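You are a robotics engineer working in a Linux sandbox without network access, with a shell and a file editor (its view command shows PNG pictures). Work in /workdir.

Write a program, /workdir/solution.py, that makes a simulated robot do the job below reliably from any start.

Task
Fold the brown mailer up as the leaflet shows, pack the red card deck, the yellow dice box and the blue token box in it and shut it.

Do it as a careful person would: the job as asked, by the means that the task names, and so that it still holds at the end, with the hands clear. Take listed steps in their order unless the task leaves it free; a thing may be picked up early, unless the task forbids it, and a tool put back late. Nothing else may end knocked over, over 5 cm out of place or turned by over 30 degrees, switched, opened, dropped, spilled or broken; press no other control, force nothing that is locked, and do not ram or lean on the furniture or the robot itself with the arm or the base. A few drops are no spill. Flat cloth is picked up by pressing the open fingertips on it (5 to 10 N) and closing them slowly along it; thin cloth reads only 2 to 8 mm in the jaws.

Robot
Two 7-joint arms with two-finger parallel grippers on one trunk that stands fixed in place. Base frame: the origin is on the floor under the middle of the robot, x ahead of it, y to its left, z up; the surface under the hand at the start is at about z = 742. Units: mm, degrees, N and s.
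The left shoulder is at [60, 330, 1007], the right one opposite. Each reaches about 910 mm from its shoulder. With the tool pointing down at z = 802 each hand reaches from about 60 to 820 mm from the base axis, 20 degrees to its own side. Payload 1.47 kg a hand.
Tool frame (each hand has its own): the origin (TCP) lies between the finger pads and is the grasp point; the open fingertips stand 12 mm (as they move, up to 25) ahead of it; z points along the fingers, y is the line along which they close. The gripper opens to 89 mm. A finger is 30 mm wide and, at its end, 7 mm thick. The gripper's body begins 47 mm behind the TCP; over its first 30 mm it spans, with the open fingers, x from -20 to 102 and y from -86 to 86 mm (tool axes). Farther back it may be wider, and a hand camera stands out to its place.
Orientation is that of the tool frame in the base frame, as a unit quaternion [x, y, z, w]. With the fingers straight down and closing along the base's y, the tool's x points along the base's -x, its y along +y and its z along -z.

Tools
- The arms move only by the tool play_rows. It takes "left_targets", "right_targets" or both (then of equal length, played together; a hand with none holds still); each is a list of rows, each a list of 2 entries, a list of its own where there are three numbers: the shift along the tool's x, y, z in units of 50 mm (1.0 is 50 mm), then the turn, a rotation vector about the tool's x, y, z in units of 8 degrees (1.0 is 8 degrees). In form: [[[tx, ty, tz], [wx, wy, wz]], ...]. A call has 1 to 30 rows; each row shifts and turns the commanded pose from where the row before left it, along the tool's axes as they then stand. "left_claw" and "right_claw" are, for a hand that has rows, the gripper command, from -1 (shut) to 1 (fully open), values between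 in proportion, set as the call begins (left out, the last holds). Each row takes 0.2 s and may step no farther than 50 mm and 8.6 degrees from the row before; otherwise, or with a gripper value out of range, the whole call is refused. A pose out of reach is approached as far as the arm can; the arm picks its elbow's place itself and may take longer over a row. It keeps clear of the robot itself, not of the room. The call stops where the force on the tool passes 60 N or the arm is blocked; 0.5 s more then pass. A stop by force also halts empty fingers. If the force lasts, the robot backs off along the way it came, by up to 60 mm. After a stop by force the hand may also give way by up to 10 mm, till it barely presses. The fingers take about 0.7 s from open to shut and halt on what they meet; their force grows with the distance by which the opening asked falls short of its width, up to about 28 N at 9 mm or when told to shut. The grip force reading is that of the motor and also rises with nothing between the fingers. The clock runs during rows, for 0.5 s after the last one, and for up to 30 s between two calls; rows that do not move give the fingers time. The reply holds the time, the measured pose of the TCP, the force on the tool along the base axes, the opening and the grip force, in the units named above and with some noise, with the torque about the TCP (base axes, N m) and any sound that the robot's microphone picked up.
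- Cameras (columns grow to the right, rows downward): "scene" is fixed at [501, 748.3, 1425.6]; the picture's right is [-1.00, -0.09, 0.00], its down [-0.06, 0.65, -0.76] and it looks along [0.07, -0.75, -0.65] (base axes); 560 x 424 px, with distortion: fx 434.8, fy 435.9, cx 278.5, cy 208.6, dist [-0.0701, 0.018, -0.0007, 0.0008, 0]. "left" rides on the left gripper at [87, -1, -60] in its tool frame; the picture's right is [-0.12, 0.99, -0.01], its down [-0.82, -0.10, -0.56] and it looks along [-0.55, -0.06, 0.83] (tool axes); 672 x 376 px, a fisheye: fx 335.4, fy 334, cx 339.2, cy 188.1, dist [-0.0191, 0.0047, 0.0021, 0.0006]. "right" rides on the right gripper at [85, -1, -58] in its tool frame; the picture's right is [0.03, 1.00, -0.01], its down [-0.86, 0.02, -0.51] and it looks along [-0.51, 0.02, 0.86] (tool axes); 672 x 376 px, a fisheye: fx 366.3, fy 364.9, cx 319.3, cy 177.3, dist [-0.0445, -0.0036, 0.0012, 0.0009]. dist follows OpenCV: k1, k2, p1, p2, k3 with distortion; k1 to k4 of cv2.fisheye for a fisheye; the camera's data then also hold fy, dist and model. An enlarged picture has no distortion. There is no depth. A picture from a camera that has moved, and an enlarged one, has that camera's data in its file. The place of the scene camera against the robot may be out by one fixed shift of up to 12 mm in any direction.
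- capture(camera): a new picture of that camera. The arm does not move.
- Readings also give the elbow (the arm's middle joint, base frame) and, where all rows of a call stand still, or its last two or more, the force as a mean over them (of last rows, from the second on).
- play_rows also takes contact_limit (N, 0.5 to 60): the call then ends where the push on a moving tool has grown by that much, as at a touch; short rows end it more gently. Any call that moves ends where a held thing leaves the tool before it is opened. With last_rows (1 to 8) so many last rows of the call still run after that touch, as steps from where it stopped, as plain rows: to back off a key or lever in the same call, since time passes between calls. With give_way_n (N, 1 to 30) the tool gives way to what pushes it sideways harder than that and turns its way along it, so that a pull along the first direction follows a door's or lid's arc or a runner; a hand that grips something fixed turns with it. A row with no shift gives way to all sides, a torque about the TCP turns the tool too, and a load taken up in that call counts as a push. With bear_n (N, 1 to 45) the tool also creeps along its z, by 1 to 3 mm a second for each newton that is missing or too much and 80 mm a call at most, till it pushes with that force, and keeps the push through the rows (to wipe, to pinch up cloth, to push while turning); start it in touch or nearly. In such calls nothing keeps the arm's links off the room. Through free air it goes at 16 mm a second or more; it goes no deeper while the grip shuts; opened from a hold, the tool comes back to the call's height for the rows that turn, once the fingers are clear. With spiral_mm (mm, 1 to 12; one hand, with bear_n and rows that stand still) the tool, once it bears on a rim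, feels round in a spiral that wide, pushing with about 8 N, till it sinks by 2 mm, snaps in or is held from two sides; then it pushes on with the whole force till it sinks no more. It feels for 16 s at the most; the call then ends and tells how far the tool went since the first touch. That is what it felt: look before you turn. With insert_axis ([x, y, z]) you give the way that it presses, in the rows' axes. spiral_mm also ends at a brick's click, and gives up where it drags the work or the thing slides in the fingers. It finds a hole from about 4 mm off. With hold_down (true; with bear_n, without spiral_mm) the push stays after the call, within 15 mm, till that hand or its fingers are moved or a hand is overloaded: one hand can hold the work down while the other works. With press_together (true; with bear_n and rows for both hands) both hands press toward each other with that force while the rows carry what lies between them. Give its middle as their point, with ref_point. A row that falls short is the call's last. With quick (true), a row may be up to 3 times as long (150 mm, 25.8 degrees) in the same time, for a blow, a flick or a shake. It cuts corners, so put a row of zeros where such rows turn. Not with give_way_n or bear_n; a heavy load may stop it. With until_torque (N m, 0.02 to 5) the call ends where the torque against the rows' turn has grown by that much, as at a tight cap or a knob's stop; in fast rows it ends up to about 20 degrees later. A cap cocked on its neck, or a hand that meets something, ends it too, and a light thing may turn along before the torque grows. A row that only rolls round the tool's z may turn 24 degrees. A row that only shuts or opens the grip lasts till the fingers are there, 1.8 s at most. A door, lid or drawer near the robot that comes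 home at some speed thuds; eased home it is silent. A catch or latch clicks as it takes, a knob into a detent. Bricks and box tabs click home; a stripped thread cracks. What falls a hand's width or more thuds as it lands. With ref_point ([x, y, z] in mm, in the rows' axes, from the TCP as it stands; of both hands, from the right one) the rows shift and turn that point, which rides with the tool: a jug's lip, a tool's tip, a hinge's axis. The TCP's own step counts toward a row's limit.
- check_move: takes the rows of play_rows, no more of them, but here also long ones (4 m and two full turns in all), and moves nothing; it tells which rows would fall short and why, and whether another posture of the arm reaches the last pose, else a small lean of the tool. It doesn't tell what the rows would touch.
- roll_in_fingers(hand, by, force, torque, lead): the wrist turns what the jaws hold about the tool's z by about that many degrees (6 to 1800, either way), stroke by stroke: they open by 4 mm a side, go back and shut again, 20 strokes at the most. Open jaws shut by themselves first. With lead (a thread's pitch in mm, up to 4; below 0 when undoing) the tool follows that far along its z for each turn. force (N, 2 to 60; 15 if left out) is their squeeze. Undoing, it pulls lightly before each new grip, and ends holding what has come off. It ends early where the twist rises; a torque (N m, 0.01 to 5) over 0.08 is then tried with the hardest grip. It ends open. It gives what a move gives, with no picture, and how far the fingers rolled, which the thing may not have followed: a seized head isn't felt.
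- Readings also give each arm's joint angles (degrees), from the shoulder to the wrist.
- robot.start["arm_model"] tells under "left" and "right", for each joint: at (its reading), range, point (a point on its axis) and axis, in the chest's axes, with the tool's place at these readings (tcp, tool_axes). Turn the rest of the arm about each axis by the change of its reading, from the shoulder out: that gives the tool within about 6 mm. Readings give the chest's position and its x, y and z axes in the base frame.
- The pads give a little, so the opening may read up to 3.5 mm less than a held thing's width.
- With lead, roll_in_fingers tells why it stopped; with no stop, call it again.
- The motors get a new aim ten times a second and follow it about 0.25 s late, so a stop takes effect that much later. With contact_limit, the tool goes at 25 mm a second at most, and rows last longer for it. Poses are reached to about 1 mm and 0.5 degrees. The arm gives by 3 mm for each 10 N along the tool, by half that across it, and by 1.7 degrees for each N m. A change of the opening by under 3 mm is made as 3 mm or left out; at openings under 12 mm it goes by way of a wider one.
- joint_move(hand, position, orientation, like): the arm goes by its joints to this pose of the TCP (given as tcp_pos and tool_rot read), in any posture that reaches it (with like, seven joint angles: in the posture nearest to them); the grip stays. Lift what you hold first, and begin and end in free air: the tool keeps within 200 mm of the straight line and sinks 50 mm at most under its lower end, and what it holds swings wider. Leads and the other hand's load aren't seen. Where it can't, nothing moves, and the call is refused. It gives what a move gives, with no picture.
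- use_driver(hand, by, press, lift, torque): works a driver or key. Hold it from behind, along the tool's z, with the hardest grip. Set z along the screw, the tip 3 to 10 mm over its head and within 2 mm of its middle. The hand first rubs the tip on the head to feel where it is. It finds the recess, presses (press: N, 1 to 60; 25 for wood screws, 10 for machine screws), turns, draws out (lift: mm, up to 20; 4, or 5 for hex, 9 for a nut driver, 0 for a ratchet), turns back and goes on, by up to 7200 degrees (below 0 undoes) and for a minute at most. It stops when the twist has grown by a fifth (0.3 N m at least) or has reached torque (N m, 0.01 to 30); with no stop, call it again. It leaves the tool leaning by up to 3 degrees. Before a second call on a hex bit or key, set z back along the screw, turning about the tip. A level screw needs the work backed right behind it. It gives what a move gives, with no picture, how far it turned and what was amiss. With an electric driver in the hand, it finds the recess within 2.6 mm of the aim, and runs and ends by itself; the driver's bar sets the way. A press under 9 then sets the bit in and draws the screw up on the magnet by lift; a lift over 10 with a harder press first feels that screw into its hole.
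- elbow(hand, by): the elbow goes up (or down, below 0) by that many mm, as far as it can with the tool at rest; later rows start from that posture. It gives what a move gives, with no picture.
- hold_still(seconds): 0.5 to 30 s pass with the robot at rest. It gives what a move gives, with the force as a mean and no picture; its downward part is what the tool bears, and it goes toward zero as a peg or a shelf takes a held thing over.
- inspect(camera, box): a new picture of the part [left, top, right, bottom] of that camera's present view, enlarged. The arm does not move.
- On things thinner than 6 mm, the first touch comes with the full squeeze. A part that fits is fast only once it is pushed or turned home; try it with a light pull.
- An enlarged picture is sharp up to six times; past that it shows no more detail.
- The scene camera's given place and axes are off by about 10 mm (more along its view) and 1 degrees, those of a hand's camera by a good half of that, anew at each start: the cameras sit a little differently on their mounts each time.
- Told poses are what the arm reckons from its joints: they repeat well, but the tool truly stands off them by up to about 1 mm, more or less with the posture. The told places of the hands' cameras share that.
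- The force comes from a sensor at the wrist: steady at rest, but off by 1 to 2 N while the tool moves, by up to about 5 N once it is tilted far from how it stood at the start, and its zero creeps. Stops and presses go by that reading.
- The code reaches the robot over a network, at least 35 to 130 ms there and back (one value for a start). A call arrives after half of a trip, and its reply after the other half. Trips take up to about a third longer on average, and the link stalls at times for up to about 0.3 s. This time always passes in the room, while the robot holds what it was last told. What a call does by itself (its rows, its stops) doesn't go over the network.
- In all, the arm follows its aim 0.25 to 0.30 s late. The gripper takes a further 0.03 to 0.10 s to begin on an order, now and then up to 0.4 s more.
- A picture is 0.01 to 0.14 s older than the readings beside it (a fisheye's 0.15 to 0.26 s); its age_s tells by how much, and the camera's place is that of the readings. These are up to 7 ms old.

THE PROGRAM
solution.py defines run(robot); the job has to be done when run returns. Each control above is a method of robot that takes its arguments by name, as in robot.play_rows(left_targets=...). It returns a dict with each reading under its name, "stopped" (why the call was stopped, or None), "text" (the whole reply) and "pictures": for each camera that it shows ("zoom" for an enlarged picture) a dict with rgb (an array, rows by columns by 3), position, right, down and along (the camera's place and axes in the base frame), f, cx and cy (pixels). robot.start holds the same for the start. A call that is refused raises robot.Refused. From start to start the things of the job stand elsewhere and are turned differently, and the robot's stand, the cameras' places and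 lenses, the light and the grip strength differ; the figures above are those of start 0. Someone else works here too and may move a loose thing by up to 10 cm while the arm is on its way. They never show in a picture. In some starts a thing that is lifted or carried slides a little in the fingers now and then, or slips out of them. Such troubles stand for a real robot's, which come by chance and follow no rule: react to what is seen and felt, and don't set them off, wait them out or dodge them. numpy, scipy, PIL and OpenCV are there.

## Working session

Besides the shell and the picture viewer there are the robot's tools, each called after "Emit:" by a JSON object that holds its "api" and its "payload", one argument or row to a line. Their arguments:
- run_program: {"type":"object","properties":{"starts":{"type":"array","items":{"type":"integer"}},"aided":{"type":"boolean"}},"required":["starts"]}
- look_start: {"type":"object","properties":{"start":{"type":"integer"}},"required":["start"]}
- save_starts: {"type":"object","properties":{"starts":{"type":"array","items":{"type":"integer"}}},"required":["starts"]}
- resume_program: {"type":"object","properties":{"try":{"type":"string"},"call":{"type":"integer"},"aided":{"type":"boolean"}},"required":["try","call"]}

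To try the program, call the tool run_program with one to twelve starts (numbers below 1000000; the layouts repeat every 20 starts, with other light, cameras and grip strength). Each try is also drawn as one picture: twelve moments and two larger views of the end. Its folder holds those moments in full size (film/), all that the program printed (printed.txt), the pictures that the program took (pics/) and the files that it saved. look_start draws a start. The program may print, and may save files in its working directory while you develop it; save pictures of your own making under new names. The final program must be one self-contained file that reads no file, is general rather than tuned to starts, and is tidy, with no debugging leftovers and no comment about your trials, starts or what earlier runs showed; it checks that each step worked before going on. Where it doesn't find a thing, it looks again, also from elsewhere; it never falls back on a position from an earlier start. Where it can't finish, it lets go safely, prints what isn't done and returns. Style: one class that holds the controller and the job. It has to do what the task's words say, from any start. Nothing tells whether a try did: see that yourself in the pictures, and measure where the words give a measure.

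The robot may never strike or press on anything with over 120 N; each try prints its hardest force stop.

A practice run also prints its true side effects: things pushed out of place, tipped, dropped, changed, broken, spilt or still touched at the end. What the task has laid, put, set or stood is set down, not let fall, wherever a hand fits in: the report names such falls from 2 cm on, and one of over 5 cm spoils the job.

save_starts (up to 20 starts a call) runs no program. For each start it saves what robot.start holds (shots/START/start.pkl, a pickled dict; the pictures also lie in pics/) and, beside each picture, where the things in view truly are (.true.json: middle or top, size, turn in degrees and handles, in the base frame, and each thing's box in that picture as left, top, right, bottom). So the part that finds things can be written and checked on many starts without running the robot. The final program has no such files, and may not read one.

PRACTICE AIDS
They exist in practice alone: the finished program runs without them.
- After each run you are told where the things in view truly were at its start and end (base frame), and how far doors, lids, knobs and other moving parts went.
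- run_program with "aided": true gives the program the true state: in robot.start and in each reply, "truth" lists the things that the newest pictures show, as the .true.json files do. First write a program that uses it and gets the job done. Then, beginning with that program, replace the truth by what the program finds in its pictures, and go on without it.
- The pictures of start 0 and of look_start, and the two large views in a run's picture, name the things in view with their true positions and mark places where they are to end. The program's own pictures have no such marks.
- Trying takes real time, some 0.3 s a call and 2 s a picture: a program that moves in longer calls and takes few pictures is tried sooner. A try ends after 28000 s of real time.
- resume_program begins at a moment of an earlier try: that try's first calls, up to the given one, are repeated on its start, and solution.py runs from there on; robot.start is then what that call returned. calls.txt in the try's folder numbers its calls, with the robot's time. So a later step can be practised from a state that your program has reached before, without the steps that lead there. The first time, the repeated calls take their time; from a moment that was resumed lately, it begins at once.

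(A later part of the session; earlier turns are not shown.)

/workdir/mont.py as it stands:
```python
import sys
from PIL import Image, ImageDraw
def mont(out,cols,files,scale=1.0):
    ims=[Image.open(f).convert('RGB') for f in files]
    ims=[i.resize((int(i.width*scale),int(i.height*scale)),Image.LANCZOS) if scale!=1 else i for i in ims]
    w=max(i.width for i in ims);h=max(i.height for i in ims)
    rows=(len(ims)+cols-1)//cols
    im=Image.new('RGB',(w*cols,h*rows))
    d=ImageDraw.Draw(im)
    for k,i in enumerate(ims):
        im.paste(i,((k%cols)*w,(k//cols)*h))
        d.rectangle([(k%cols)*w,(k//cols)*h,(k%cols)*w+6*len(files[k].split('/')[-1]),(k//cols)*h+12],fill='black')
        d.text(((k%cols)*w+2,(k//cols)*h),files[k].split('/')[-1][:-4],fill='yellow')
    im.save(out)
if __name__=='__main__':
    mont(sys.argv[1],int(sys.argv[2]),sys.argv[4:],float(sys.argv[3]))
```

```bash
cd /workdir && cat ctl.py && cat mech.py
```

```text
import re

import numpy as np
import cv2
from scipy.spatial.transform import Rotation as Rot

LEFT, RIGHT = 1, -1
NAME = {LEFT: 'left', RIGHT: 'right'}
X, Y, Z = np.eye(3)
TIP = np.array([0.0, 0.0, 25.0])  # the shut fingertips in the tool frame
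POSTURE = [-91, 50, 116, 133, -44, 76, 2]  # joints of either arm at rest, elbow out


def V(*a):
    return np.array(a, float)


def sin(deg):
    return np.sin(np.radians(deg))


def cos(deg):
    return np.cos(np.radians(deg))


def unit(v):
    return np.asarray(v, float) / np.linalg.norm(v)


def turn(axis, deg):
    return Rot.from_rotvec(unit(axis) * np.radians(deg)).as_matrix()


def aim(z, x):
    """Tool axes with the fingers along z and the camera as near to x as that allows."""
    z = unit(z)
    x = unit(x - z * (x @ z))
    return np.column_stack([x, np.cross(z, x), z])


def lean(side, camera, out=0.0, near=0.0):
    """Fingers down, then the wrist leant out to the hand's side and toward the robot."""
    return turn(Y, -near) @ turn(X, -side * out) @ aim(-Z, camera)


def span(a, b, step):
    """Even steps from a to b, both included."""
    return np.linspace(a, b, int(np.ceil(abs(b - a) / step)) + 1)


def setback(opening):
    """How far the fingertips stand behind their shut place at this opening."""
    return 55.0 - np.sqrt(55.0 ** 2 - (opening / 2 - 9.0) ** 2)


def stand_off(normal, R):
    """How far the middle of the shut fingertips stays from the mid-plane of a card that they touch."""
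    x, y, z = np.abs(normal @ R)
    return 1.5 + 9.5 * x + 5.5 * (np.hypot(x, z) - z) + 7 * y


class Trouble(Exception):
    """A step could not be done."""


class Job:
    def __init__(self, robot):
        self.robot = robot
        self.now = robot.start
        self.origin, self.axes = np.zeros(3), np.eye(3)
        self.aimed = {}
        self.carrying = False
        self.setup()
        self.sync(LEFT, RIGHT)

    # ---- controller: poses are (place of the shut fingertips, tool axes) in the mailer's frame

    def read(self, hand, what):
        return np.array(self.now[f'{NAME[hand]}_{what}'], float)

    def sync(self, *hands):
        for hand in hands:
            self.aimed[hand] = self.read(hand, 'tcp_pos'), Rot.from_quat(self.read(hand, 'tool_rot')).as_matrix()

    def local(self, p, R):
        return self.axes.T @ (p - self.origin), self.axes.T @ R

    def pose(self, hand):
        p, R = self.aimed[hand]
        return self.local(p + R @ TIP, R)

    def tip(self, hand):
        R = Rot.from_quat(self.read(hand, 'tool_rot')).as_matrix()
        return self.local(self.read(hand, 'tcp_pos') + R @ TIP, R)[0]

    def force(self, hand):
        mean = f'{NAME[hand]}_mean force' in self.now
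        return self.axes.T @ self.read(hand, 'mean force' if mean else 'contact_force')

    def go(self, paths, claws=None, step=40.0, still=0, **options):
        """Play the hands through their waypoints together. True if they got to the end."""
        paths = {h: [p] if isinstance(p, tuple) else list(p) for h, p in paths.items()}
        last = {h: self.pose(h) for h in paths}
        dense = {h: [] for h in paths}
        for i in range(max(map(len, paths.values()))):
            goal = {h: path[min(i, len(path) - 1)] for h, path in paths.items()}
            spin = {h: Rot.from_matrix(last[h][1].T @ goal[h][1]).as_rotvec() for h in paths}
            n = int(np.ceil(max(max(np.linalg.norm(goal[h][0] - last[h][0]) / step,
                                    np.degrees(np.linalg.norm(spin[h])) / 8.3, 0.1) for h in paths)))
            for h in paths:
                for f in np.arange(1, n + 1) / n:
                    R = last[h][1] @ Rot.from_rotvec(spin[h] * f).as_matrix()
                    p = last[h][0] + (goal[h][0] - last[h][0]) * f - R @ TIP
                    dense[h].append((self.origin + self.axes @ p, self.axes @ R))
            last = goal
        dense = {h: poses + poses[-1:] * still for h, poses in dense.items()}
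        first = 0
        while first < max(map(len, dense.values())):
            call = dict(options)
            for h, poses in dense.items():
                rows = []
                for q, Q in poses[first:first + 30]:
                    p, R = self.aimed[h]
                    rows.append([(R.T @ (q - p) / 50).tolist(),
                                 (Rot.from_matrix(R.T @ Q).as_rotvec(degrees=True) / 8).tolist()])
                    self.aimed[h] = q, Q
                call[f'{NAME[h]}_targets'] = rows
                if claws and h in claws:
                    call[f'{NAME[h]}_claw'] = float(np.clip(claws[h] / 44.5 - 1, -1, 1))
            self.now = self.robot.play_rows(**call)
            if self.now['stopped'] or 'out of reach' in self.now['text']:
                self.sync(*paths)
                let_go = re.search(r'row (\d+).*left the tool', self.now['stopped'] or '')
                if self.carrying or not let_go:
                    return False
                first += int(let_go[1]) - 1
                return self.go({h: [self.local(p + R @ TIP, R) for p, R in poses[first:]]
                                for h, poses in dense.items()}, **options)
            first += 30
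        return True

    def move(self, paths, claws=None, **options):
        """A move through free air, which has to get there."""
        if not self.go(paths, claws, still=1, **options):
            raise Trouble(f"a move fell short ({self.now['stopped'] or 'out of reach'})")
        self.sync(*paths)

    def shifted(self, hand, by):
        p, R = self.pose(hand)
        return p + by, R

    def grip(self, hand, opening):
        self.go({hand: self.pose(hand)}, {hand: opening})

    def wait(self, seconds):
        self.now = self.robot.hold_still(seconds=seconds)

    def bear(self, hand, newtons, way=-Z):
        """Press and stay so while the other hand works."""
        down = self.pose(hand)[1].T @ unit(way)
        self.go({hand: self.pose(hand)}, still=5, bear_n=newtons, hold_down=True, insert_axis=down.tolist())
        self.sync(hand)

    def rest_pose(self, hand):
        return self.local(V(440, hand * 280, 920), aim(-Z, X - hand * Y))

    def settle(self, hand):
        """Bring the arm to its rest pose with the elbow out, where the wrist turns freely."""
        if np.abs(self.read(hand, 'joint angles') - POSTURE).max() > 15:
            p, R = self.rest_pose(hand)
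            self.now = self.robot.joint_move(hand=NAME[hand], position=(self.origin + self.axes @ (p - R @ TIP)).tolist(),
                                             orientation=Rot.from_matrix(self.axes @ R).as_quat().tolist(), like=POSTURE)
            self.sync(hand)

    def retire(self, *hands):
        self.move({h: self.rest_pose(h) for h in hands})
        for hand in hands:
            self.settle(hand)

    def elbow(self, hand, height):
        """Swing the elbow to this height over the shoulder."""
        by = self.now['chest position'][2] + height - self.read(hand, 'elbow')[2]
        if abs(by) > 15:
            self.now = self.robot.elbow(hand=NAME[hand], by=float(by))
            self.sync(hand)

    # ---- the job

    def ready(self):
        for hand in (LEFT, RIGHT):
            self.settle(hand)

    def drag(self):
        x, a = self.edge
        F = turn(Z, a)
        goal = V(x, 0, self.table) + F @ V(self.W / 2 + self.H - 50, 0, 0)
        hand = RIGHT
        R = aim(-Z, -hand * Y)
        p = V(0, hand * (self.L / 2 + self.H / 2), 3 - setback(80))
        self.move({hand: [(p + 60 * Z, R), (p + 4 * Z, R)]}, {hand: 80})
        self.bear(hand, 14)
        self.rep('on', hand)
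        p, R = self.pose(hand)
        p, R = self.local(goal + F @ p, F @ R)
        self.go({hand: (p, R)}, step=10, bear_n=14, still=3)
        self.sync(hand)
        self.rep('dragged', hand)
        print(p, Rot.from_matrix(self.pose(hand)[1] @ R.T).as_rotvec(degrees=True))
        self.move({hand: self.shifted(hand, 40 * Z)})
        self.retire(hand)
        self.look()
        print(self.origin, goal)

    def lid_arc(self, hand, a):
        r = self.H + self.W + 32
        off = 8 + 24 * max(cos(a), 0) + 6 * max(-cos(a), 0)
        p = V(self.W / 2 + r * cos(a) + off * sin(a), hand * (self.L / 2 - 38), max(17, 1.5 + r * sin(a) - off * cos(a)))
        return p, turn(Z, hand * np.interp(a, [20, 125], [10, -20])) @ lean(hand, -hand * Y, out=np.interp(a, [20, 125], [60, 50]))

    def front_arc(self, hand, a):
        near = 25
        R = lean(hand, -hand * Y, out=20, near=near)
        up = np.interp(a, [90 - near - 5, 90 - near + 5], [16, 0])
        along, normal = V(-cos(a), 0, sin(a)), V(-sin(a), 0, -cos(a))
        p = V(-self.W / 2, hand * 30, 1.5) + (self.H - 16 + up) * along
        if up:
            return p + 1.5 * normal + R @ V(0, hand * 7, up), R
        return p + stand_off(normal, R) * normal, R

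    def front_wall(self, hand, far=151):
        self.elbow(hand, 130)
        self.pin(-hand, self.H - self.W / 2 + 18, -hand * 45, lean(-hand, X, out=15), 28)
        self.rep('pinned', -hand)
        p, R = self.front_arc(hand, 0)
        self.move({hand: [(p + V(-14, 0, 70), R), (p + V(-14, 0, -6), R)]}, {hand: 0})
        self.go({hand: [(p - 6 * Z, R)] + [self.front_arc(hand, a) for a in span(0, 40, 5)]}, still=2)
        self.rep('40', hand)
        self.overfold(hand, lambda a: self.front_arc(hand, a), 45)
        self.go({hand: [self.front_arc(hand, a) for a in span(far, 75, 10)]})
        self.move({hand: self.shifted(hand, V(-20, 0, 100)), -hand: self.shifted(-hand, 110 * Z)})
        self.retire(hand, -hand)
        self.rep('free', hand)

    def back_wall(self, hand, far=151):
        other = -hand
        p, R = held = self.pose(other)
        q, Q = self.lid_arc(hand, 0)
        out = hand * 45 * Y
        roll = turn(X, hand * 15)
        self.move({other: (roll @ p + 55 * Z, roll @ R), hand: [(q + 2 * out + 100 * Z, Q), (q + out, Q)]}, {hand: 0}, step=25)
        self.rep('tilted', other); self.zoom((100, 0, 40))
        self.move({hand: (q, Q)}, step=20)
        self.go({other: held}, step=10)
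        self.rep('rests', hand, other)
        self.let_go(other, 60)
        self.pin(other, -5, other * 30, lean(other, hand * Y, out=20))
        self.rep('pinned', other)
        self.go({hand: [self.lid_arc(hand, a) for a in span(10, 66, 6)]}, still=10)
        self.rep('66', hand)
        self.go({hand: [self.lid_arc(hand, a) for a in span(60, 32, 8)]})
        self.move({other: self.shifted(other, (self.H + 20) * Z)})
        self.rep('loose', hand)
        self.pin(other, 15, other * (self.L / 2 + 2 * self.H - 25), lean(other, X, out=15))
        self.rep('side', other)
        self.go({hand: [self.lid_arc(hand, a) for a in span(35, 128, 7)]}, still=2)
        self.rep('128', hand)
        self.go({hand: self.back_arc(hand, 112)}, step=20)
        self.rep('slid', hand)
        self.overfold(hand, lambda a: self.back_arc(hand, a), 118)
        self.zoom()
        self.go({hand: [self.back_arc(hand, a) for a in span(far, 112, 8)]})
        self.go({hand: self.lid_arc(hand, 115)}, step=25)
        self.go({hand: [self.lid_arc(hand, a) for a in span(110, 75, 8)]})
        self.move({hand: self.shifted(hand, hand * 130 * Y), other: self.shifted(other, V(0, other * 20, 100))})
        self.retire(hand, other)
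        self.zoom(half=50); self.rep('free', hand)

    def hold_front(self, hand):
        """Pinch the front wall from above, near this hand's end."""
        R = lean(hand, -hand * Y, out=30)
        p = V(-self.W / 2, hand * (self.L / 2 - 55), self.H - 22)
        self.move({hand: [(p - 70 * R[:, 2], R), (p, R)]}, {hand: 45})
        self.go({hand: (p, R)}, {hand: 0}, still=2)
        self.rep('pinched', hand)

    def let_go(self, hand, opening=20):
        self.grip(hand, opening)
        p, R = self.shifted(hand, -42 * self.pose(hand)[1][:, 2])
        self.move({hand: [(p, R), (p + V(-30, hand * 20, 20), R)]})

    def carry_box(self, hand, x, y, a):
        p, R = self.pose(hand)
        self.origin, self.axes = V(x, y, self.table), turn(Z, a)
        self.move({hand: (p, R)}, step=15)

    def ear_arc(self, hand, end, a):
        out = np.interp(a, [50, 120], [45, 20])
        R = lean(hand, -X, out=out, near=np.interp(a, [30, 90], [0, 12]) if end > 0 else 0)
        length = 0.45 * self.W
        along = hand * cos(a) * Y - end * sin(a) * X
        hinge = V(end * self.W / 2, hand * (self.L / 2 - 3.3), 14)
        if a < 0:  # bent backwards, it is drawn round by its free edge
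            return hinge + length * along + V(end * 15.5, hand * (a / 5 - 16), 0), R
        normal = end * cos(a) * X + hand * sin(a) * Y
        clear = 1.5 + 14 * abs(normal @ R[:, 0]) + 7 * abs(normal @ R[:, 1])
        return hinge + (length - 16) * along + clear * normal, R

    def ear(self, hand, end, far=155):
        p, R = self.ear_arc(hand, end, -60)
        p += end * 6 * X
        self.move({hand: [(p + V(0, hand * 110, 70), R), (p + hand * 70 * Y, R), (p, R)]}, {hand: 0})
        self.rep('-60', hand)
        self.go({hand: [self.ear_arc(hand, end, a) for a in span(-60, 30, 10)]}, still=2)
        self.rep('30', hand)
        self.go({hand: [self.ear_arc(hand, end, a) for a in span(38, far, 8)]})
        self.wait(5)
        self.rep('far', hand)
        p, R = self.ear_arc(hand, end, 70)
        self.move({hand: [self.ear_arc(hand, end, a) for a in span(far, 70, 15)] + [(p + V(0, hand * 60, 60), R)]})
        self.rep('free', hand)

    def side_arc(self, hand, a):
        R = lean(hand, -X, out=np.interp(a, [35, 85], [45, 0]))
        up = np.interp(a, [30, 45], [18, 0])
        r = 2 * self.H + 6 - 18 + up
        p = V(-5, hand * (self.L / 2 + r * cos(a) + 1.5 * sin(a)), 1.5 + r * sin(a) - 1.5 * cos(a))
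        return p + R @ V(0, hand * 7, up), R

    def roll_arc(self, hand, b, opening):
        r = np.interp(b, [60, 180], [30, 38])
        inboard = 6.7 * sin(b / 2) + r * sin(b) - 1.5 * cos(b)
        z = self.H + 1.5 + 6.7 * cos(b / 2) + r * cos(b) + 1.5 * sin(b)
        return V(-5, hand * (self.L / 2 - inboard + opening / 2), z - setback(opening)), aim(-Z, -X)

    def side_wall(self, hand):
        other = -hand
        p, R = self.side_arc(hand, 14)
        held = self.pose(other)
        self.move({hand: [(p + V(0, hand * 30, 60), R), (p + hand * 30 * Y, R)], other: self.shifted(other, 55 * Z)}, {hand: 0}, step=25)
        self.move({hand: (p, R)})
        self.move({other: held}, step=12)
        self.rep('down', hand, other)
        self.go({hand: [self.side_arc(hand, a) for a in span(18, 85, 6)]}, still=2)
        self.rep('85', hand, other)
        self.go({hand: [self.side_arc(hand, a) for a in span(85, 38, 8)]})

    def pin(self, hand, x, y, R, newtons=22):
        """Hold the card down under the shut fingertips."""
        p = V(x, y, 1.5 + stand_off(Z, R))
        self.move({hand: [(p + z * Z, R) for z in (self.H + 20, 20, 10, 3)]}, {hand: 0})
        self.bear(hand, newtons)

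    def roll(self, hand):
        p, R = self.side_arc(hand, 38)
        self.move({hand: [(p + V(0, hand * 40, 50), R), (p + V(0, hand * 35, 0), R)]})
        self.go({hand: [self.side_arc(hand, a) for a in span(38, 85, 8)]})
        self.move({hand: [self.shifted(hand, V(0, hand * 65, -10)), self.roll_arc(hand, -40, 54)]}, {hand: 54})
        self.go({hand: [self.roll_arc(hand, b, 54) for b in span(-10, 120, 10)]})
        self.rep('b120', hand)
        for b, opening in ((135, 44), (150, 36)):
            self.go({hand: self.roll_arc(hand, b, opening)}, {hand: opening}, still=1)
        R = aim(-Z, -X)
        for opening in (32, 20, 0):
            self.go({hand: (V(-5, hand * (self.L / 2 + 1.5 - max(opening, 9.5) / 2), self.H - 54), R)}, {hand: opening}, step=8, still=2)
            self.rep(f'o{opening}', hand)
        self.wait(2)
        self.rep('shut', hand)
        self.grip(hand, 30)
        self.seat(hand)

    def seat(self, hand):
        R = aim(-Z, -X)
        self.move({hand: self.shifted(hand, 75 * Z)})
        self.rep('off', hand)
        self.move({hand: [self.pose(hand)] * 3 + [(V(0, hand * (self.L / 2 - 6), self.H + 8), R)]}, {hand: 0})
        self.bear(hand, 15)
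        self.wait(4)
        self.rep('seated', hand)
        self.move({hand: self.shifted(hand, V(-20, 0, 60))})
        self.rep('free', hand)

    def overfold(self, hand, arc, start):
        """Push a long wall over, press it down as far as it goes, and let the crease set."""
        self.go({hand: [arc(a) for a in span(start, 150, 7)]})
        self.rep('150', hand)
        self.bear(hand, 30, arc(160)[0] - arc(155)[0])
        self.rep('pressed', hand)
        self.wait(5)
        self.rep('far', hand); self.joints()

    def back_arc(self, hand, a):
        R = lean(hand, -hand * Y, out=25, near=-8)
        along, normal = V(cos(a), 0, sin(a)), V(sin(a), 0, -cos(a))
        return V(self.W / 2, hand * 20, 1.5) + (self.H - 16) * along + stand_off(normal, R) * normal, R

    def nudge(self, hand):
        """Tip the lid forward by its wing, so that the back ears sit down on the base."""
        R = lean(hand, -X, out=25)
        p = V(self.W / 2, hand * (self.L / 2 + 18), self.H + self.W - 28)
        self.move({hand: [self.shifted(hand, V(0, hand * 20, 20)), (p + V(0, hand * 80, 0), R), (p + V(75, hand * 80, 0), R), (p + 75 * X, R)]})
        self.go({hand: (p - 8 * X, R)}, step=15, still=5)
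        self.rep('nudge', hand)
        self.move({hand: (p + 35 * X, R)}, step=6)
        self.move({hand: (p + V(35, hand * 80, 0), R)})
        self.rep('nudged', hand)

    def pack(self, hand, item, floor):
        centre, along, size = item
        along = along * np.sign(-hand * along[1])
        R = aim(-Z, along)
        opening = min(size[1] + 24, 89)
        p = centre * V(1, 1, 0) + (5 - setback(size[1])) * Z
        self.move({hand: [(p + 130 * Z, R), (p + 30 * Z, R), (p, R)]}, {hand: opening})
        self.go({hand: (p, R)}, {hand: size[1] - 5}, still=3)
        self.rep('grasp', hand)
        q, Q = V(3, 0, floor + p[2]), aim(-Z, -X)
        high = V(0, 0, self.H + 30)
        self.carrying = True
        self.move({hand: [(p + high, R), (V(p[0], hand * (self.L / 2 + 190), high[2]), R), (V(-30, hand * (self.L / 2 + 170), high[2]), Q),
                          (high - 30 * X, Q), (high + 3 * X, Q), (q + 6 * Z, Q)]})
        self.go({hand: (q - 3 * Z, Q)}, step=3, contact_limit=4)
        self.carrying = False
        self.rep('set', hand)
        self.grip(hand, size[1] + 7)
        self.move({hand: [(high + 3 * X, Q), (high + V(-30, 0, 20), Q)]})
        self.retire(hand)

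    def wing_arc(self, hand, b, opening):
        r = 44
        x = self.W / 2 - r * sin(b) + 1.5 * cos(b) + opening / 2
        y = self.L / 2 - 11.5 + r * cos(b) + 1.5 * sin(b) - setback(opening)
        return V(x, hand * y, self.H + 57), lean(hand, -hand * Y, out=88)

    def wing(self, hand):
        p, R = self.wing_arc(hand, -35, 54)
        self.elbow(hand, 220)
        self.move({hand: [(p + V(-80, hand * 70, 20), R), (p + hand * 55 * Y, R), (p, R)]}, {hand: 54})
        for b0, b1 in ((-20, 30), (40, 80), (90, 115)):
            self.go({hand: [self.wing_arc(hand, b, 54) for b in span(b0, b1, 10)]}, still=2)
            self.rep(f'b{b1}', hand)
        for b, opening in ((132, 37), (148, 27), (162, 16.5)):
            self.go({hand: self.wing_arc(hand, b, opening)}, {hand: opening}, still=1)
            self.rep(f'b{b}', hand)
        self.wait(5)
        self.shot(hand)
        p, R = self.wing_arc(hand, 80, 54)
        self.move({hand: [self.wing_arc(hand, b, 54) for b in (135, 120, 100)] + [(p, R), (p + hand * 60 * Y, R)]}, {hand: 54})
        self.rep('free', hand)

    def flap_pose(self, hand, lid, flap):
        """Where the hand is that holds the tuck flap by its side edge, at these angles of lid and flap."""
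        along = turn(Y, -lid - flap) @ Z
        p = V(self.W / 2, hand * (self.L / 2 - 29), self.H + 1.5) + (self.W - 4.5) * turn(Y, -lid) @ Z + 22 * along
        return p, aim(-hand * Y, -along)

    def steady(self, hand):
        """Bear on the top of the side wall, clear of the wing."""
        R = lean(hand, -X, out=50)
        p = V(-5, hand * (self.L / 2 - 6), self.H + 9)
        self.move({hand: [(p + V(-30, hand * 70, 50), R), (p + 5 * Z, R)]}, {hand: 0})
        self.bear(hand, 22)

    def tuck(self, hand):
        p, R = self.roof_pose(hand, 22, 52)
        over = p + 35 * R[:, 0]
        self.move({hand: [(over + hand * 60 * Y, R), (over, R)]}, {hand: 56})
        for path in ([(22, 52)], [(25, 62), (28, 72), (31, 82), (34, 92)], [(38, 102), (44, 111), (50, 118)], [(55, 118), (60, 117)], [(66, 113)]):
            self.go({hand: [self.roof_pose(hand, *angles) for angles in path]}, still=2, step=12)
            self.rep(f'{path[-1]}', hand, -hand)
        self.shot(hand); self.zoom(half=50)
        self.go({hand: self.shut_arc(hand, 71)}, step=6, still=2)
        self.rep('68', hand, -hand)
        self.go({hand: [self.shut_arc(hand, a) for a in span(70, 87, 3)]}, still=2)
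        self.rep('87', hand, -hand)
        self.bear(hand, 12)
        self.wait(6)
        self.rep('pressed', hand)
        self.move({hand: self.shifted(hand, 80 * Z)}, step=15)
        self.wait(3)
        self.rep('free', hand); self.zoom(half=50); self.shot(hand)

    def shut_arc(self, hand, a, opening=56):
        up = turn(Y, -a) @ Z
        rear = V(self.W / 2, hand * (self.L / 2 - 45), self.H + 1.5) + (self.W - 48) * up + 1.5 * np.cross(Y, up)
        return rear + V(-opening / 2, 0, 15), aim(-hand * Y, Z)

    def crease_flap(self, hand):
        p, R = self.flap_pose(hand, 0, 0)
        out = p + hand * 60 * Y
        self.elbow(hand, 220)
        self.move({hand: [(out + hand * 40 * Y, turn(Y, -a) @ R) for a in (180, 90, 0)] + [(out, R), (p, R)]}, {hand: 70})
        self.rep('at flap', hand); self.joints()
        self.go({hand: (p, R)}, {hand: 0}, still=3)
        self.rep('pinched', hand)
        for path in ([(5, 20), (10, 40), (15, 55), (20, 70)], [(30, 78), (40, 82)]):
            self.go({hand: [self.flap_pose(hand, *angles) for angles in path]}, still=2)
            self.rep(f'{path[-1]}', hand, -hand)
        self.wait(4)
        self.go({hand: [self.flap_pose(hand, *angles) for angles in ((34, 70), (28, 58), (22, 47))]}, still=1)
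        self.rep('back', hand)
        self.grip(hand, 20)
        self.move({hand: self.shifted(hand, hand * 45 * Y)})
        self.rep('out', hand); self.shot(hand)

    def roof_pose(self, hand, lid, flap, opening=56):
        """The open fingers astride the flap's crease: one pushes the flap, the other follows the lid."""
        up, along = turn(Y, -lid) @ Z, turn(Y, -lid - flap) @ Z
        ridge = V(self.W / 2, hand * (self.L / 2 - 45), self.H + 1.5) + (self.W - 4.5) * up
        front = ridge + (self.H - 29) * along + 1.5 * np.cross(Y, along)
        gap = (ridge - front) @ np.cross(Y, up) + 3.5
        across = (gap * np.cross(Y, up) - np.sqrt(opening ** 2 - gap ** 2) * up) / opening
        R = aim(-hand * Y, np.cross(across, Y))
        return front + across * opening / 2 + 15 * R[:, 0], R
```

```bash
cd /workdir && for f in dev.py build.py ed.py mock.py kin.py cam.py tr.py sw.py; do echo "=== $f"; cat $f; done
```

```text
=== dev.py

np.set_printoptions(precision=1,suppress=True,linewidth=200)
class Spy:
    def __init__(s,robot):
        s.robot=robot; s.Refused=robot.Refused; s.truth={}; s.fresh={}; s.n=0; s.start=robot.start; s.note(s.start)
        if 'left_tcp_pos' not in s.start: s.start=s.hold_still(seconds=0.5)
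    def note(s,r):
        s.fresh={t['name'].replace('brown mailer ',''):t for t in r.get('truth',[])}; s.truth.update(s.fresh)
    def __getattr__(s,name):
        def f(**kw):
            r=getattr(s.robot,name)(**kw); s.n+=1; s.note(r)
            if name in('play_rows','joint_move','hold_still'):
                extra=[l[:110] for l in r['text'].split('\n') if not l.startswith(('left_','right_','time','chest','left joints','right joints','stops so'))]
                if extra: print('   #',s.n,extra)
            return r
        return f
class Dev(Job):
    def setup(s):
        s.__dict__.update(DIMS); s.angle={}
        s.true_frame()
    def true_frame(s):
        m=s.robot.truth.get('brown mailer')
        if 'brown mailer' not in s.robot.fresh:
            s.robot.capture(camera='scene'); m=s.robot.truth['brown mailer']
        s.axes=turn(Z,m['yaw']+90); s.origin=V(*m['centre'][:2],s.table)
    def look(s,*a,**k):
        s.true_frame()
    def ang(s):
        sh=lambda n:''.join(w[0] for w in n.split()).upper(); F=s.robot.fresh; m=F.get('brown mailer')
        return ' '.join(f"{sh(n)}={t['now']:.0f}" for n,t in sorted(F.items()) if 'now' in t and abs(t['now'])>0.5 and (abs(t['now']-90)>1.5 or 'lid' in n or 'flap' in n or 'top' in n))+(f" M={s.axes.T@(V(*m['centre'])-s.origin)} {m['yaw']+90} t{m['tilt']}" if m else '')
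    def rep(s,tag,*hands):
        print(f"[{s.robot.n} {s.now['time']:.0f}s]",tag,*[f"{NAME[h][0]}:{s.tip(h)} f{s.force(h)} o{s.read(h,'opening'):.0f}" for h in hands],s.ang())
    def shot(s,*hands):
        for h in hands: s.robot.inspect(camera=NAME[h],box=[148,0,524,376])
    def joints(s):
        print('   joints',s.read(LEFT,'joint angles'),s.read(RIGHT,'joint angles'))
    def zoom(s,p=(0,0,40),half=90):
        c=SCENE; d=s.origin+s.axes@V(*p)-c['position']; u=c['cx']+c['f']*(d@c['right'])/(d@c['along']); v=c['cy']+c['f']*(d@c['down'])/(d@c['along'])
        s.robot.inspect(camera='scene',box=[int(max(0,u-half)),int(max(0,v-half*.75)),int(min(560,u+half)),int(min(424,v+half*.75))])
def run(robot):
    s=self=Dev(Spy(robot))
    try:
        for st in STEPS:
            print('==',st,'after call',s.robot.n); exec(st if st.startswith(('s.','print')) else 's.'+st+('' if '(' in st else '()'),globals(),{'s':s})
    except Trouble as e:
        print('TROUBLE',e); s.rep('at',LEFT,RIGHT); s.joints(); s.zoom()
def item(s,name):
    t=s.robot.truth[name]
    return s.axes.T@(V(*t['centre'])-s.origin), s.axes.T@turn(Z,t['yaw'])@X, t['size']
=== build.py
import sys,pickle,numpy as np
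from tr import truth
k=int(sys.argv[1]); d=truth(k); m=d['brown mailer']; L,W=m['size'][:2]
a=np.radians(m['yaw']+90); c=np.array(m['centre'][:2]); eu=np.array([-np.sin(a),np.cos(a)])
H=np.mean([abs((np.array(d[n]['pivot'][:2])-c)@eu)-L/2 for n in d if n.endswith('wall top')])
EDGE={13:(369,4.3),1:(430,2.9),5:(388,3)}
sc=pickle.load(open(f'shots/{k}/start.pkl','rb'))['pictures']['scene']
head=f"DIMS={dict(L=L,W=W,H=round(float(H),1),table=m['foot_top_z'][0],edge=EDGE.get(k))}\nSCENE={ {n:np.array(sc[n]).tolist() for n in ('position','right','down','along','f','cx','cy')} }\nSTEPS={sys.argv[2:]}\n"
open('solution.py','w').write(head+open('ctl.py').read()+open('mech.py').read()+open('dev.py').read()); print(head.split('\n')[0])
compile(open('solution.py').read(),'solution.py','exec')
=== ed.py
"""ed.sub(file, name, text): replace method(s) by name; text may hold several methods"""
import re
def put(text,f='mech.py'):
    s=open(f).read()
    for m in re.split(r'(?m)^(?=    def )',text.strip('\n')+'\n'):
        if not m.strip(): continue
        n=re.match(r'    def (\w+)',m)[1]; m=m.rstrip('\n')+'\n\n'
        k=re.search(r'(?ms)^    def '+n+r'\(.*?(?=^    def |^    # ----|\Z)',s)
        s=s[:k.start()]+m+s[k.end():] if k else s+m
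    open(f,'w').write(s)
def rep(a,b,f='mech.py'):
    s=open(f).read(); assert a in s,a; open(f,'w').write(s.replace(a,b))
=== mock.py
"""Kinematic mock: python3 mock.py  -> margins per step over a grid of work places"""
import numpy as np,pickle,sys
from scipy.spatial.transform import Rotation as Rot
from scipy.spatial import cKDTree
from kin import Arm
np.set_printoptions(precision=0,suppress=True,linewidth=200)
ST=pickle.load(open('/workdir/shots/13/start.pkl','rb'))
ARM={h:Arm(ST['arm_model'][h]) for h in('left','right')}
def seg(a,b,r0,r1=None,d=12):
    a=np.array(a,float);b=np.array(b,float);n=int(np.linalg.norm(b-a)/d)+2; t=np.linspace(0,1,n)[:,None]
    return np.hstack([a+(b-a)*t,r0+((r0 if r1 is None else r1)-r0)*t])
def gripper(g):
    sb=55-np.sqrt(55**2-(g/2-9)**2); t=25-sb; S=[]
    for s in(1,-1):
        for x in(-11,0,11):
            S+=[seg((x,s*(g/2+3.5),t-3.5),(x,s*(g/2+6),t-38),3.5,5,5)]
        for x in(-7,7):
            S+=[seg((x,s*(g/2+10),t-42),(x,s*(g/2+34),t-61),8),seg((x,s*(g/2+34),t-61),(x,s*42,-85),10,12),seg((x,s*(g/2+10),t-45),(x,s*20,-75),8)]
    S+=[seg((0,-25,-67),(0,25,-67),20),seg((0,-15,-110),(0,15,-110),36),seg((0,0,-135),(0,0,-265),42),seg((87,0,-62),(87,0,-62),17),seg((87,0,-62),(35,0,-110),9)]
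    return np.vstack(S)
def spheres(h,q,g):
    p,R,P,A=ARM[h].fk(q); G=gripper(g); G=np.hstack([G[:,:3]@R.T+p,G[:,3:]])
    k=P[4]+A[4]*240*np.sign((P[3]-P[4])@A[4])
    return G,np.vstack([seg(P[3],k,55,45,30),seg(k,P[4],42,45,30),seg(P[4],P[4]+(P[6]-P[4])-R[:,2]*((P[6]-P[4])@R[:,2]),50,45,30)]),P
def gap(A,B): return (np.linalg.norm(A[:,None,:3]-B[None,:,:3],axis=2)-A[:,None,3]-B[None,:,3]).min()
def swivel(h,P):
    u=P[4]-P[1];u/=np.linalg.norm(u); up=np.array([0,0,1.])-u*u[2];up/=np.linalg.norm(up); e=P[3]-P[1]
    return np.degrees(np.arctan2(e@np.cross(up,u)*(1 if h=='left' else -1),e@up))
class Refused(Exception): pass
class Mock:
    Refused=Refused
    def __init__(s,table=740):
        s.q={h:ARM[h].q0.copy() for h in ARM}; s.g={h:89. for h in ARM}; s.t=0; s.n=0; s.log=[]; s.table=table; s.start=s.reply()
        s.cmd={h:ARM[h].fk(s.q[h])[:2] for h in ARM}
    def reply(s):
        r=dict(stopped=None,text='',time=s.t)
        for h in ARM:
            p,R=ARM[h].fk(s.q[h])[:2] if not hasattr(s,'cmd') else s.cmd[h]
            r.update({h+'_tcp_pos':p,h+'_tool_rot':Rot.from_matrix(R).as_quat(),h+'_contact_force':[0,0,0],h+'_opening':s.g[h],h+'_joint angles':s.q[h],h+'_grip_force':0,h+'_elbow':ARM[h].fk(s.q[h])[2][3],'chest position':[0,0,1007]})
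        return r
    def check(s,err):
        S={h:spheres(h,s.q[h],s.g[h]) for h in ARM}; d=dict(arms=gap(np.vstack(S['left'][:2]),np.vstack(S['right'][:2])))
        for h in err:
            q=s.q[h]; a=np.vstack(S[h][:2]); c=h[0].upper(); m=np.minimum(q-ARM[h].lim[:,0],ARM[h].lim[:,1]-q)
            bar=(np.hypot(np.maximum(a[:,0]-162,0),np.maximum(np.abs(a[:,2]-725)-15,0))-a[:,3]).min()
            P=S[h][2]; own=gap(np.vstack([S[h][0],S[h][1][-5:]]),np.vstack([seg(P[0]-[0,0,260],P[0],60,60,40),seg(P[0],P[2],55,50,40)]))
            d.update({c+'err':-err[h]*300,c+'lim':m.min()+m.argmin()*1e-3,c+'J2':abs(q[1]),c+'J4':q[3],c+'J6':min(abs(q[5]),180-q[5]),c+'body':min(bar,own),c+'tab':(a[a[:,3]>9.5,2]-a[a[:,3]>9.5,3]).min()-s.table})
            d[c+'q']=q.copy(); d[c+'sw']=swivel(h,P); d[c+'S']=a
        s.log.append(d)
    def play_rows(s,**k):
        s.n+=1; hs=[h for h in ARM if h+'_targets' in k]
        for h in hs:
            if h+'_claw' in k: s.g[h]=(k[h+'_claw']+1)*44.5
        for i in range(len(k[hs[0]+'_targets'])):
            err={}
            for h in hs:
                t,w=map(np.array,k[h+'_targets'][i]); p,R=s.cmd[h]
                assert np.linalg.norm(t)<=1.0001 and np.linalg.norm(w)*8<=(24 if np.abs(w[:2]).max()<1e-6 else 8.6),(t,w)
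                s.cmd[h]=(p+R@t*50,R@Rot.from_rotvec(w*8,degrees=True).as_matrix()); s.q[h],err[h]=ARM[h].ik(s.q[h],*s.cmd[h])
            s.t+=.2; s.check(err)
        s.t+=.6; return s.reply()
    def joint_move(s,hand,position,orientation,like):
        R=Rot.from_quat(orientation).as_matrix(); s.cmd[hand]=(np.array(position,float),R)
        s.q[hand],e=ARM[hand].ik(np.array(like,float),*s.cmd[hand],n=60); s.t+=4; s.check({hand:e}); return s.reply()
    def elbow(s,hand,by):
        a=ARM[hand]; z0=a.fk(s.q[hand])[2][3][2]
        for i in range(200):
            p,R,P,A=a.fk(s.q[hand]); d=z0+by-P[3][2]
            if abs(d)<3: break
            n=np.linalg.svd(np.vstack([np.cross(A,p-P).T/300,A.T]))[2][-1]; dz=a.fk(s.q[hand]+n)[2][3][2]-P[3][2]
            s.q[hand],e=a.ik(s.q[hand]+n*np.sign(dz*d)*1.5,*s.cmd[hand])
        s.t+=2; return s.reply()
    def hold_still(s,seconds): s.t+=seconds; return s.reply()
def summary(log):
    o=[]
    if not log: return ''
    o.append(f"arms {min(d['arms'] for d in log):4.0f}")
    for c in 'LR':
        l=[d for d in log if c+'q' in d]
        if not l: continue
        w=min(l,key=lambda d:d[c+'lim']); j=np.minimum(w[c+'q']-ARM['left'].lim[:,0],ARM['left'].lim[:,1]-w[c+'q']).argmin()+1
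        o.append(f"|{c} "+' '.join(f"{k}{min(d[c+k] for d in l):4.0f}" for k in('err','J2','J4','J6','body','tab','lim'))+f"(J{j}) sw{min(d[c+'sw'] for d in l):3.0f}..{max(d[c+'sw'] for d in l):3.0f}")
    return ' '.join(o)
def make(x,y,a,L=200,W=115,H=70,table=740):
    g={}; exec(open('ctl.py').read()+open('mech.py').read(),g)
    class M(g['Job']):
        def setup(s): s.L,s.W,s.H,s.table=L,W,H,table; s.origin=np.array([x,y,table*1.]); s.axes=g['turn'](g['Z'],a); s.angle={}; s.mock=True
        def look(s,*a,**k): pass
        def rep(s,*a): pass
        def zoom(s,*a,**k): pass
        def joints(s): pass
        def shot(s,*a): pass
    return M(Mock(table)),g
if __name__=='__main__':
    places=eval(sys.argv[1]) if sys.argv[1]!='-' else [(425,0,0),(440,60,15),(440,-60,-15),(480,0,0),(545,0,14),(545,0,-14)]
    out={}
    for pl in places:
        s,g=make(*pl)
        for i,st in enumerate(sys.argv[2:]):
            s.robot.log=[]; t=s.robot.t; exec(st if st.startswith('s.') else 's.'+st+('' if '(' in st else '()'),g,{'s':s}); out.setdefault((i,st),[]).append(f"{str(pl):16s}{s.robot.t-t:3.0f}s "+summary(s.robot.log))
    for k,v in out.items():
        if k[1]!='ready' and not k[1].startswith('s.'): print(k[1]); print('\n'.join(v))
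=== kin.py
import numpy as np, pickle
from scipy.spatial.transform import Rotation as Rot
class Arm:
    def __init__(s,m,chest=(0,0,1007.)):
        s.q0=np.array(m['at']); s.lim=np.array(m['range']); s.P=np.array(m['point'])+chest
        s.A=np.array(m['axis']); s.A/=np.linalg.norm(s.A,axis=1)[:,None]
        s.tcp=np.array(m['tcp'])+chest; s.R=Rot.from_matrix(np.array(m['tool_axes']).T).as_matrix()
    def fk(s,q):
        Rs=Rot.from_rotvec(s.A*np.radians(q-s.q0)[:,None]).as_matrix(); R=np.eye(3); t=np.zeros(3); P=[];A=[]
        for i in range(7):
            P.append(R@s.P[i]+t); A.append(R@s.A[i]); R=R@Rs[i]; t=P[-1]-R@s.P[i]
        return R@s.tcp+t,R@s.R,np.array(P),np.array(A)
    def ik(s,q,p,R,n=20):
        q=np.array(q,float)
        for _ in range(n):
            a,B,P,A=s.fk(q); e=np.r_[(p-a)/300,Rot.from_matrix(R@B.T).as_rotvec()]
            if np.abs(e).max()<1e-3: break
            J=np.vstack([np.cross(A,a-P).T/300,A.T]); d=J.T@np.linalg.solve(J@J.T+1e-3*np.eye(6),e)
            q=np.clip(q+np.degrees(d)*min(1,.4/np.abs(d).max()),s.lim[:,0],s.lim[:,1])
        return q,np.abs(e).max()
if __name__=='__main__':
    np.set_printoptions(precision=1,suppress=True)
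    st=pickle.load(open('shots/1/start.pkl','rb'))
    for h,seq in (('left',[[27.1,-1.0,-10.9,113.0,-0.2,68.1,-165.8],[25.9,2.7,-10.1,121.3,0.6,56.1,-76.8],[22.8,17.7,-1.7,126,0.8,36.1,-161.7]]),('right',[[175.6,-57.3,-104.4,29.3,-47.7,130,-144.7],[127.1,-61.9,-96,126.7,-78.1,66.5,-106.2]])):
        a=Arm(st['arm_model'][h]); q=a.q0; print(h,q)
        for t in seq:
            p0,R0,_,_=a.fk(q); p1,R1,P,_=a.fk(np.array(t)); w=Rot.from_matrix(R0.T@R1).as_rotvec()
            for f in np.linspace(0,1,20): q,e=a.ik(q,p0+(p1-p0)*f,R0@Rot.from_rotvec(w*f).as_matrix())
            print(q,t,P[3]); q=np.array(t)
        print(a.fk(np.array([20,20,0,90,0,70,0.]))[:3])
=== cam.py
import numpy as np, cv2
def project(c,P):
    d=np.asarray(P,float)-c['position']; z=d@c['along']; zz=np.maximum(z,1e-6); x=d@c['right']/zz; y=d@c['down']/zz
    r=np.hypot(x,y); k=c.get('dist')
    if c.get('model')=='fisheye':
        t=np.arctan(r); g=t*(1+k[0]*t**2+k[1]*t**4+k[2]*t**6+k[3]*t**8)/np.maximum(r,1e-9); x,y=x*g,y*g
    elif k is not None:
        q=np.minimum(r*r,2); g=1+k[0]*q+k[1]*q*q+k[4]*q**3
        x,y=x*g+2*k[2]*x*y+k[3]*(q+2*x*x),y*g+k[2]*(q+2*y*y)+2*k[3]*x*y
    uv=np.stack([c['cx']+c['f']*x,c['cy']+c.get('fy',c['f'])*y],-1); uv[z<=1]=-1e4
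    return uv
def rect(c,z,xr,yr,res):
    xs=np.arange(xr[1],xr[0],-res); ys=np.arange(yr[1],yr[0],-res)
    P=np.stack([*np.meshgrid(xs,ys,indexing='ij'),np.full((len(xs),len(ys)),z)],-1)
    return cv2.remap(c['rgb'],project(c,P).astype(np.float32),None,cv2.INTER_LINEAR)
def load(f):
    import json
    from PIL import Image
    c={k:(np.array(v) if isinstance(v,list) else v) for k,v in json.load(open(f[:-4]+'.json')).items()}; c['rgb']=np.array(Image.open(f).convert('RGB')); return c
=== tr.py
import json,glob
def truth(k):
    d={}
    for f in sorted(glob.glob(f'shots/{k}/pics/*.true.json')):
        for t in json.load(open(f))['things']: d[t['name']]=t
    return d
if __name__=='__main__':
    names=set()
    for k in range(20):
        d=truth(k); names|=set(d)
        print(k,*[(n.split()[0],d[n]['centre'],d[n]['size'],d[n]['yaw']) for n in ['brown mailer','red card deck','yellow dice box','blue token box'] if n in d], d.get('brown mailer inside',{}).get('size'))
    print(names)
    for n,t in truth(4).items(): print(t)
=== sw.py
import mock,numpy as np,sys
from mock import *
def sweep(h,p,R):
    a=ARM[h]; out={}
    q0=np.array([-91,50,116,133,-44,76,2.]); p0,R0=a.fk(q0)[:2]; w=Rot.from_matrix(R@R0.T).as_rotvec()
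    for f in np.linspace(0,1,12): q0,e=a.ik(q0,p0+(p-p0)*f,Rot.from_rotvec(w*f).as_matrix()@R0)
    if e>.01: return out
    for sg in(1,-1):
        q=q0.copy()
        for i in range(90):
            pp,RR,P,A=a.fk(q); s=swivel(h,P); out[s]=(q.copy(),P.copy())
            if not -25<s<130: break
            n=np.linalg.svd(np.vstack([np.cross(A,pp-P).T/300,A.T]))[2][-1]; d=swivel(h,a.fk(q+n)[2])-s
            q,e=a.ik(q+n*np.sign(d)*sg*7,p,R)
            if e>.01 or abs(swivel(h,a.fk(q)[2])-s)<.02: break
    return out
def ok(h,q,P): return np.minimum(q-ARM[h].lim[:,0],ARM[h].lim[:,1]-q).min()>8 and P[3][1]>-540 and abs(q[5])>20 and abs(q[1])>10
if __name__=='__main__':
  for pl in [(480,-100,0),(480,0,0),(480,100,0),(480,0,-15),(480,0,15),(560,-100,0),(560,0,0),(560,100,0),(560,180,0)]:
    s,g=make(*pl); V,X,Y,Z,lean,aim=[g[k] for k in'V X Y Z lean aim'.split()]; h=-1
    K=dict(hold=(V(-57,-45,48),lean(h,Y,out=30)),earF=s.ear_arc(h,-1,-60),earB=s.ear_arc(h,1,155),side14=(s.side_arc(h,14)[0]-30*Y,s.side_arc(h,14)[1]),roll=s.roll_arc(h,-40,54),wing=(V(60,-190,124),lean(h,Y,out=60)),steady=(V(-5,-94,78),lean(h,-X,out=50)),look=(V(-70,-200,320),aim(-Z,-X)))
    o=[]
    for n,(p,R) in K.items():
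        r=sweep('right',s.origin+s.axes@(p-R@g['TIP']),s.axes@R); good=[k for k,v in r.items() if ok('right',*v)]
        o.append(f"{n} {min(good):3.0f}..{max(good):3.0f}" if good else f"{n}     none")
    print(f'{str(pl):16s}',' | '.join(o))
```

```bash
cd /workdir && ls runs | tail -12; ls runs/039_start13 runs/039_start13/film runs/039_start13/pics | head -80; ls shots/13 shots/13/pics; nproc; free -g
```

```text
032_start13
033_start13
034_start13
035_start13
036_start13
037_start13
038_start13
039_start13
040_start17
040_start5
040_start6
040_start9
runs/039_start13:
calls.txt
film
film.png
pics
printed.txt
solution.py

runs/039_start13/film:
00_451s.png
01_451s.png
02_479s.png
03_479s.png
04_479s.png
05_505s.png
06_505s.png
07_543s.png
08_543s.png
09_543s.png
10_543s.png
11_543s.png

runs/039_start13/pics:
265_zoom.json
265_zoom.png
273_zoom.json
273_zoom.png
274_zoom.json
274_zoom.png
282_zoom.json
282_zoom.png
283_zoom.json
283_zoom.png
shots/13:
pics
start.pkl

shots/13/pics:
000_left.json
000_left.png
000_left.true.json
000_right.json
000_right.png
000_right.true.json
000_scene.json
000_scene.png
000_scene.true.json
2
               total        used        free      shared  buff/cache   available
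Mem:               3           0           3           0           0           3
Swap:              0           0           0
```

```bash
cd /workdir && python3 mont.py v/a.png 3 1 shots/13/pics/000_scene.png shots/13/pics/000_left.png shots/13/pics/000_right.png shots/17/pics/000_scene.png shots/17/pics/000_left.png shots/17/pics/000_right.png; grep -n -B3 -A3 TROUBLE runs/040_start17/printed.txt | cut -c1-400
```

```text
4-== look after call 4
5-== steady(-1) after call 4
6-   # 5 ['the right forearm leant on something, up to 85 N', 'hardest press of base, trunk or arm so far: 79 N', 'stopped in row 5 (right hand): the arm was blocked (forearm on something outside); the commanded pose is now t']
7:TROUBLE a move fell short (stopped in row 5 (right hand): the arm was blocked (forearm on something outside); the commanded pose is now the measured one)
8-[5 13s] at l:[-156.7  104.9  281.8] f[0.  0.1 0. ] o89 r:[-107.3 -455.4  176.7] f[ 0.  -0.2  0. ] o0  M=[ 0.  0. -2.] 0.0 t0
9-   joints [-47.7 -32.5  35.6 128.3  18.5  79.7 159.8] [-86.7  54.1 112.2 138.3 -54.8  65.8 -12.3]
```

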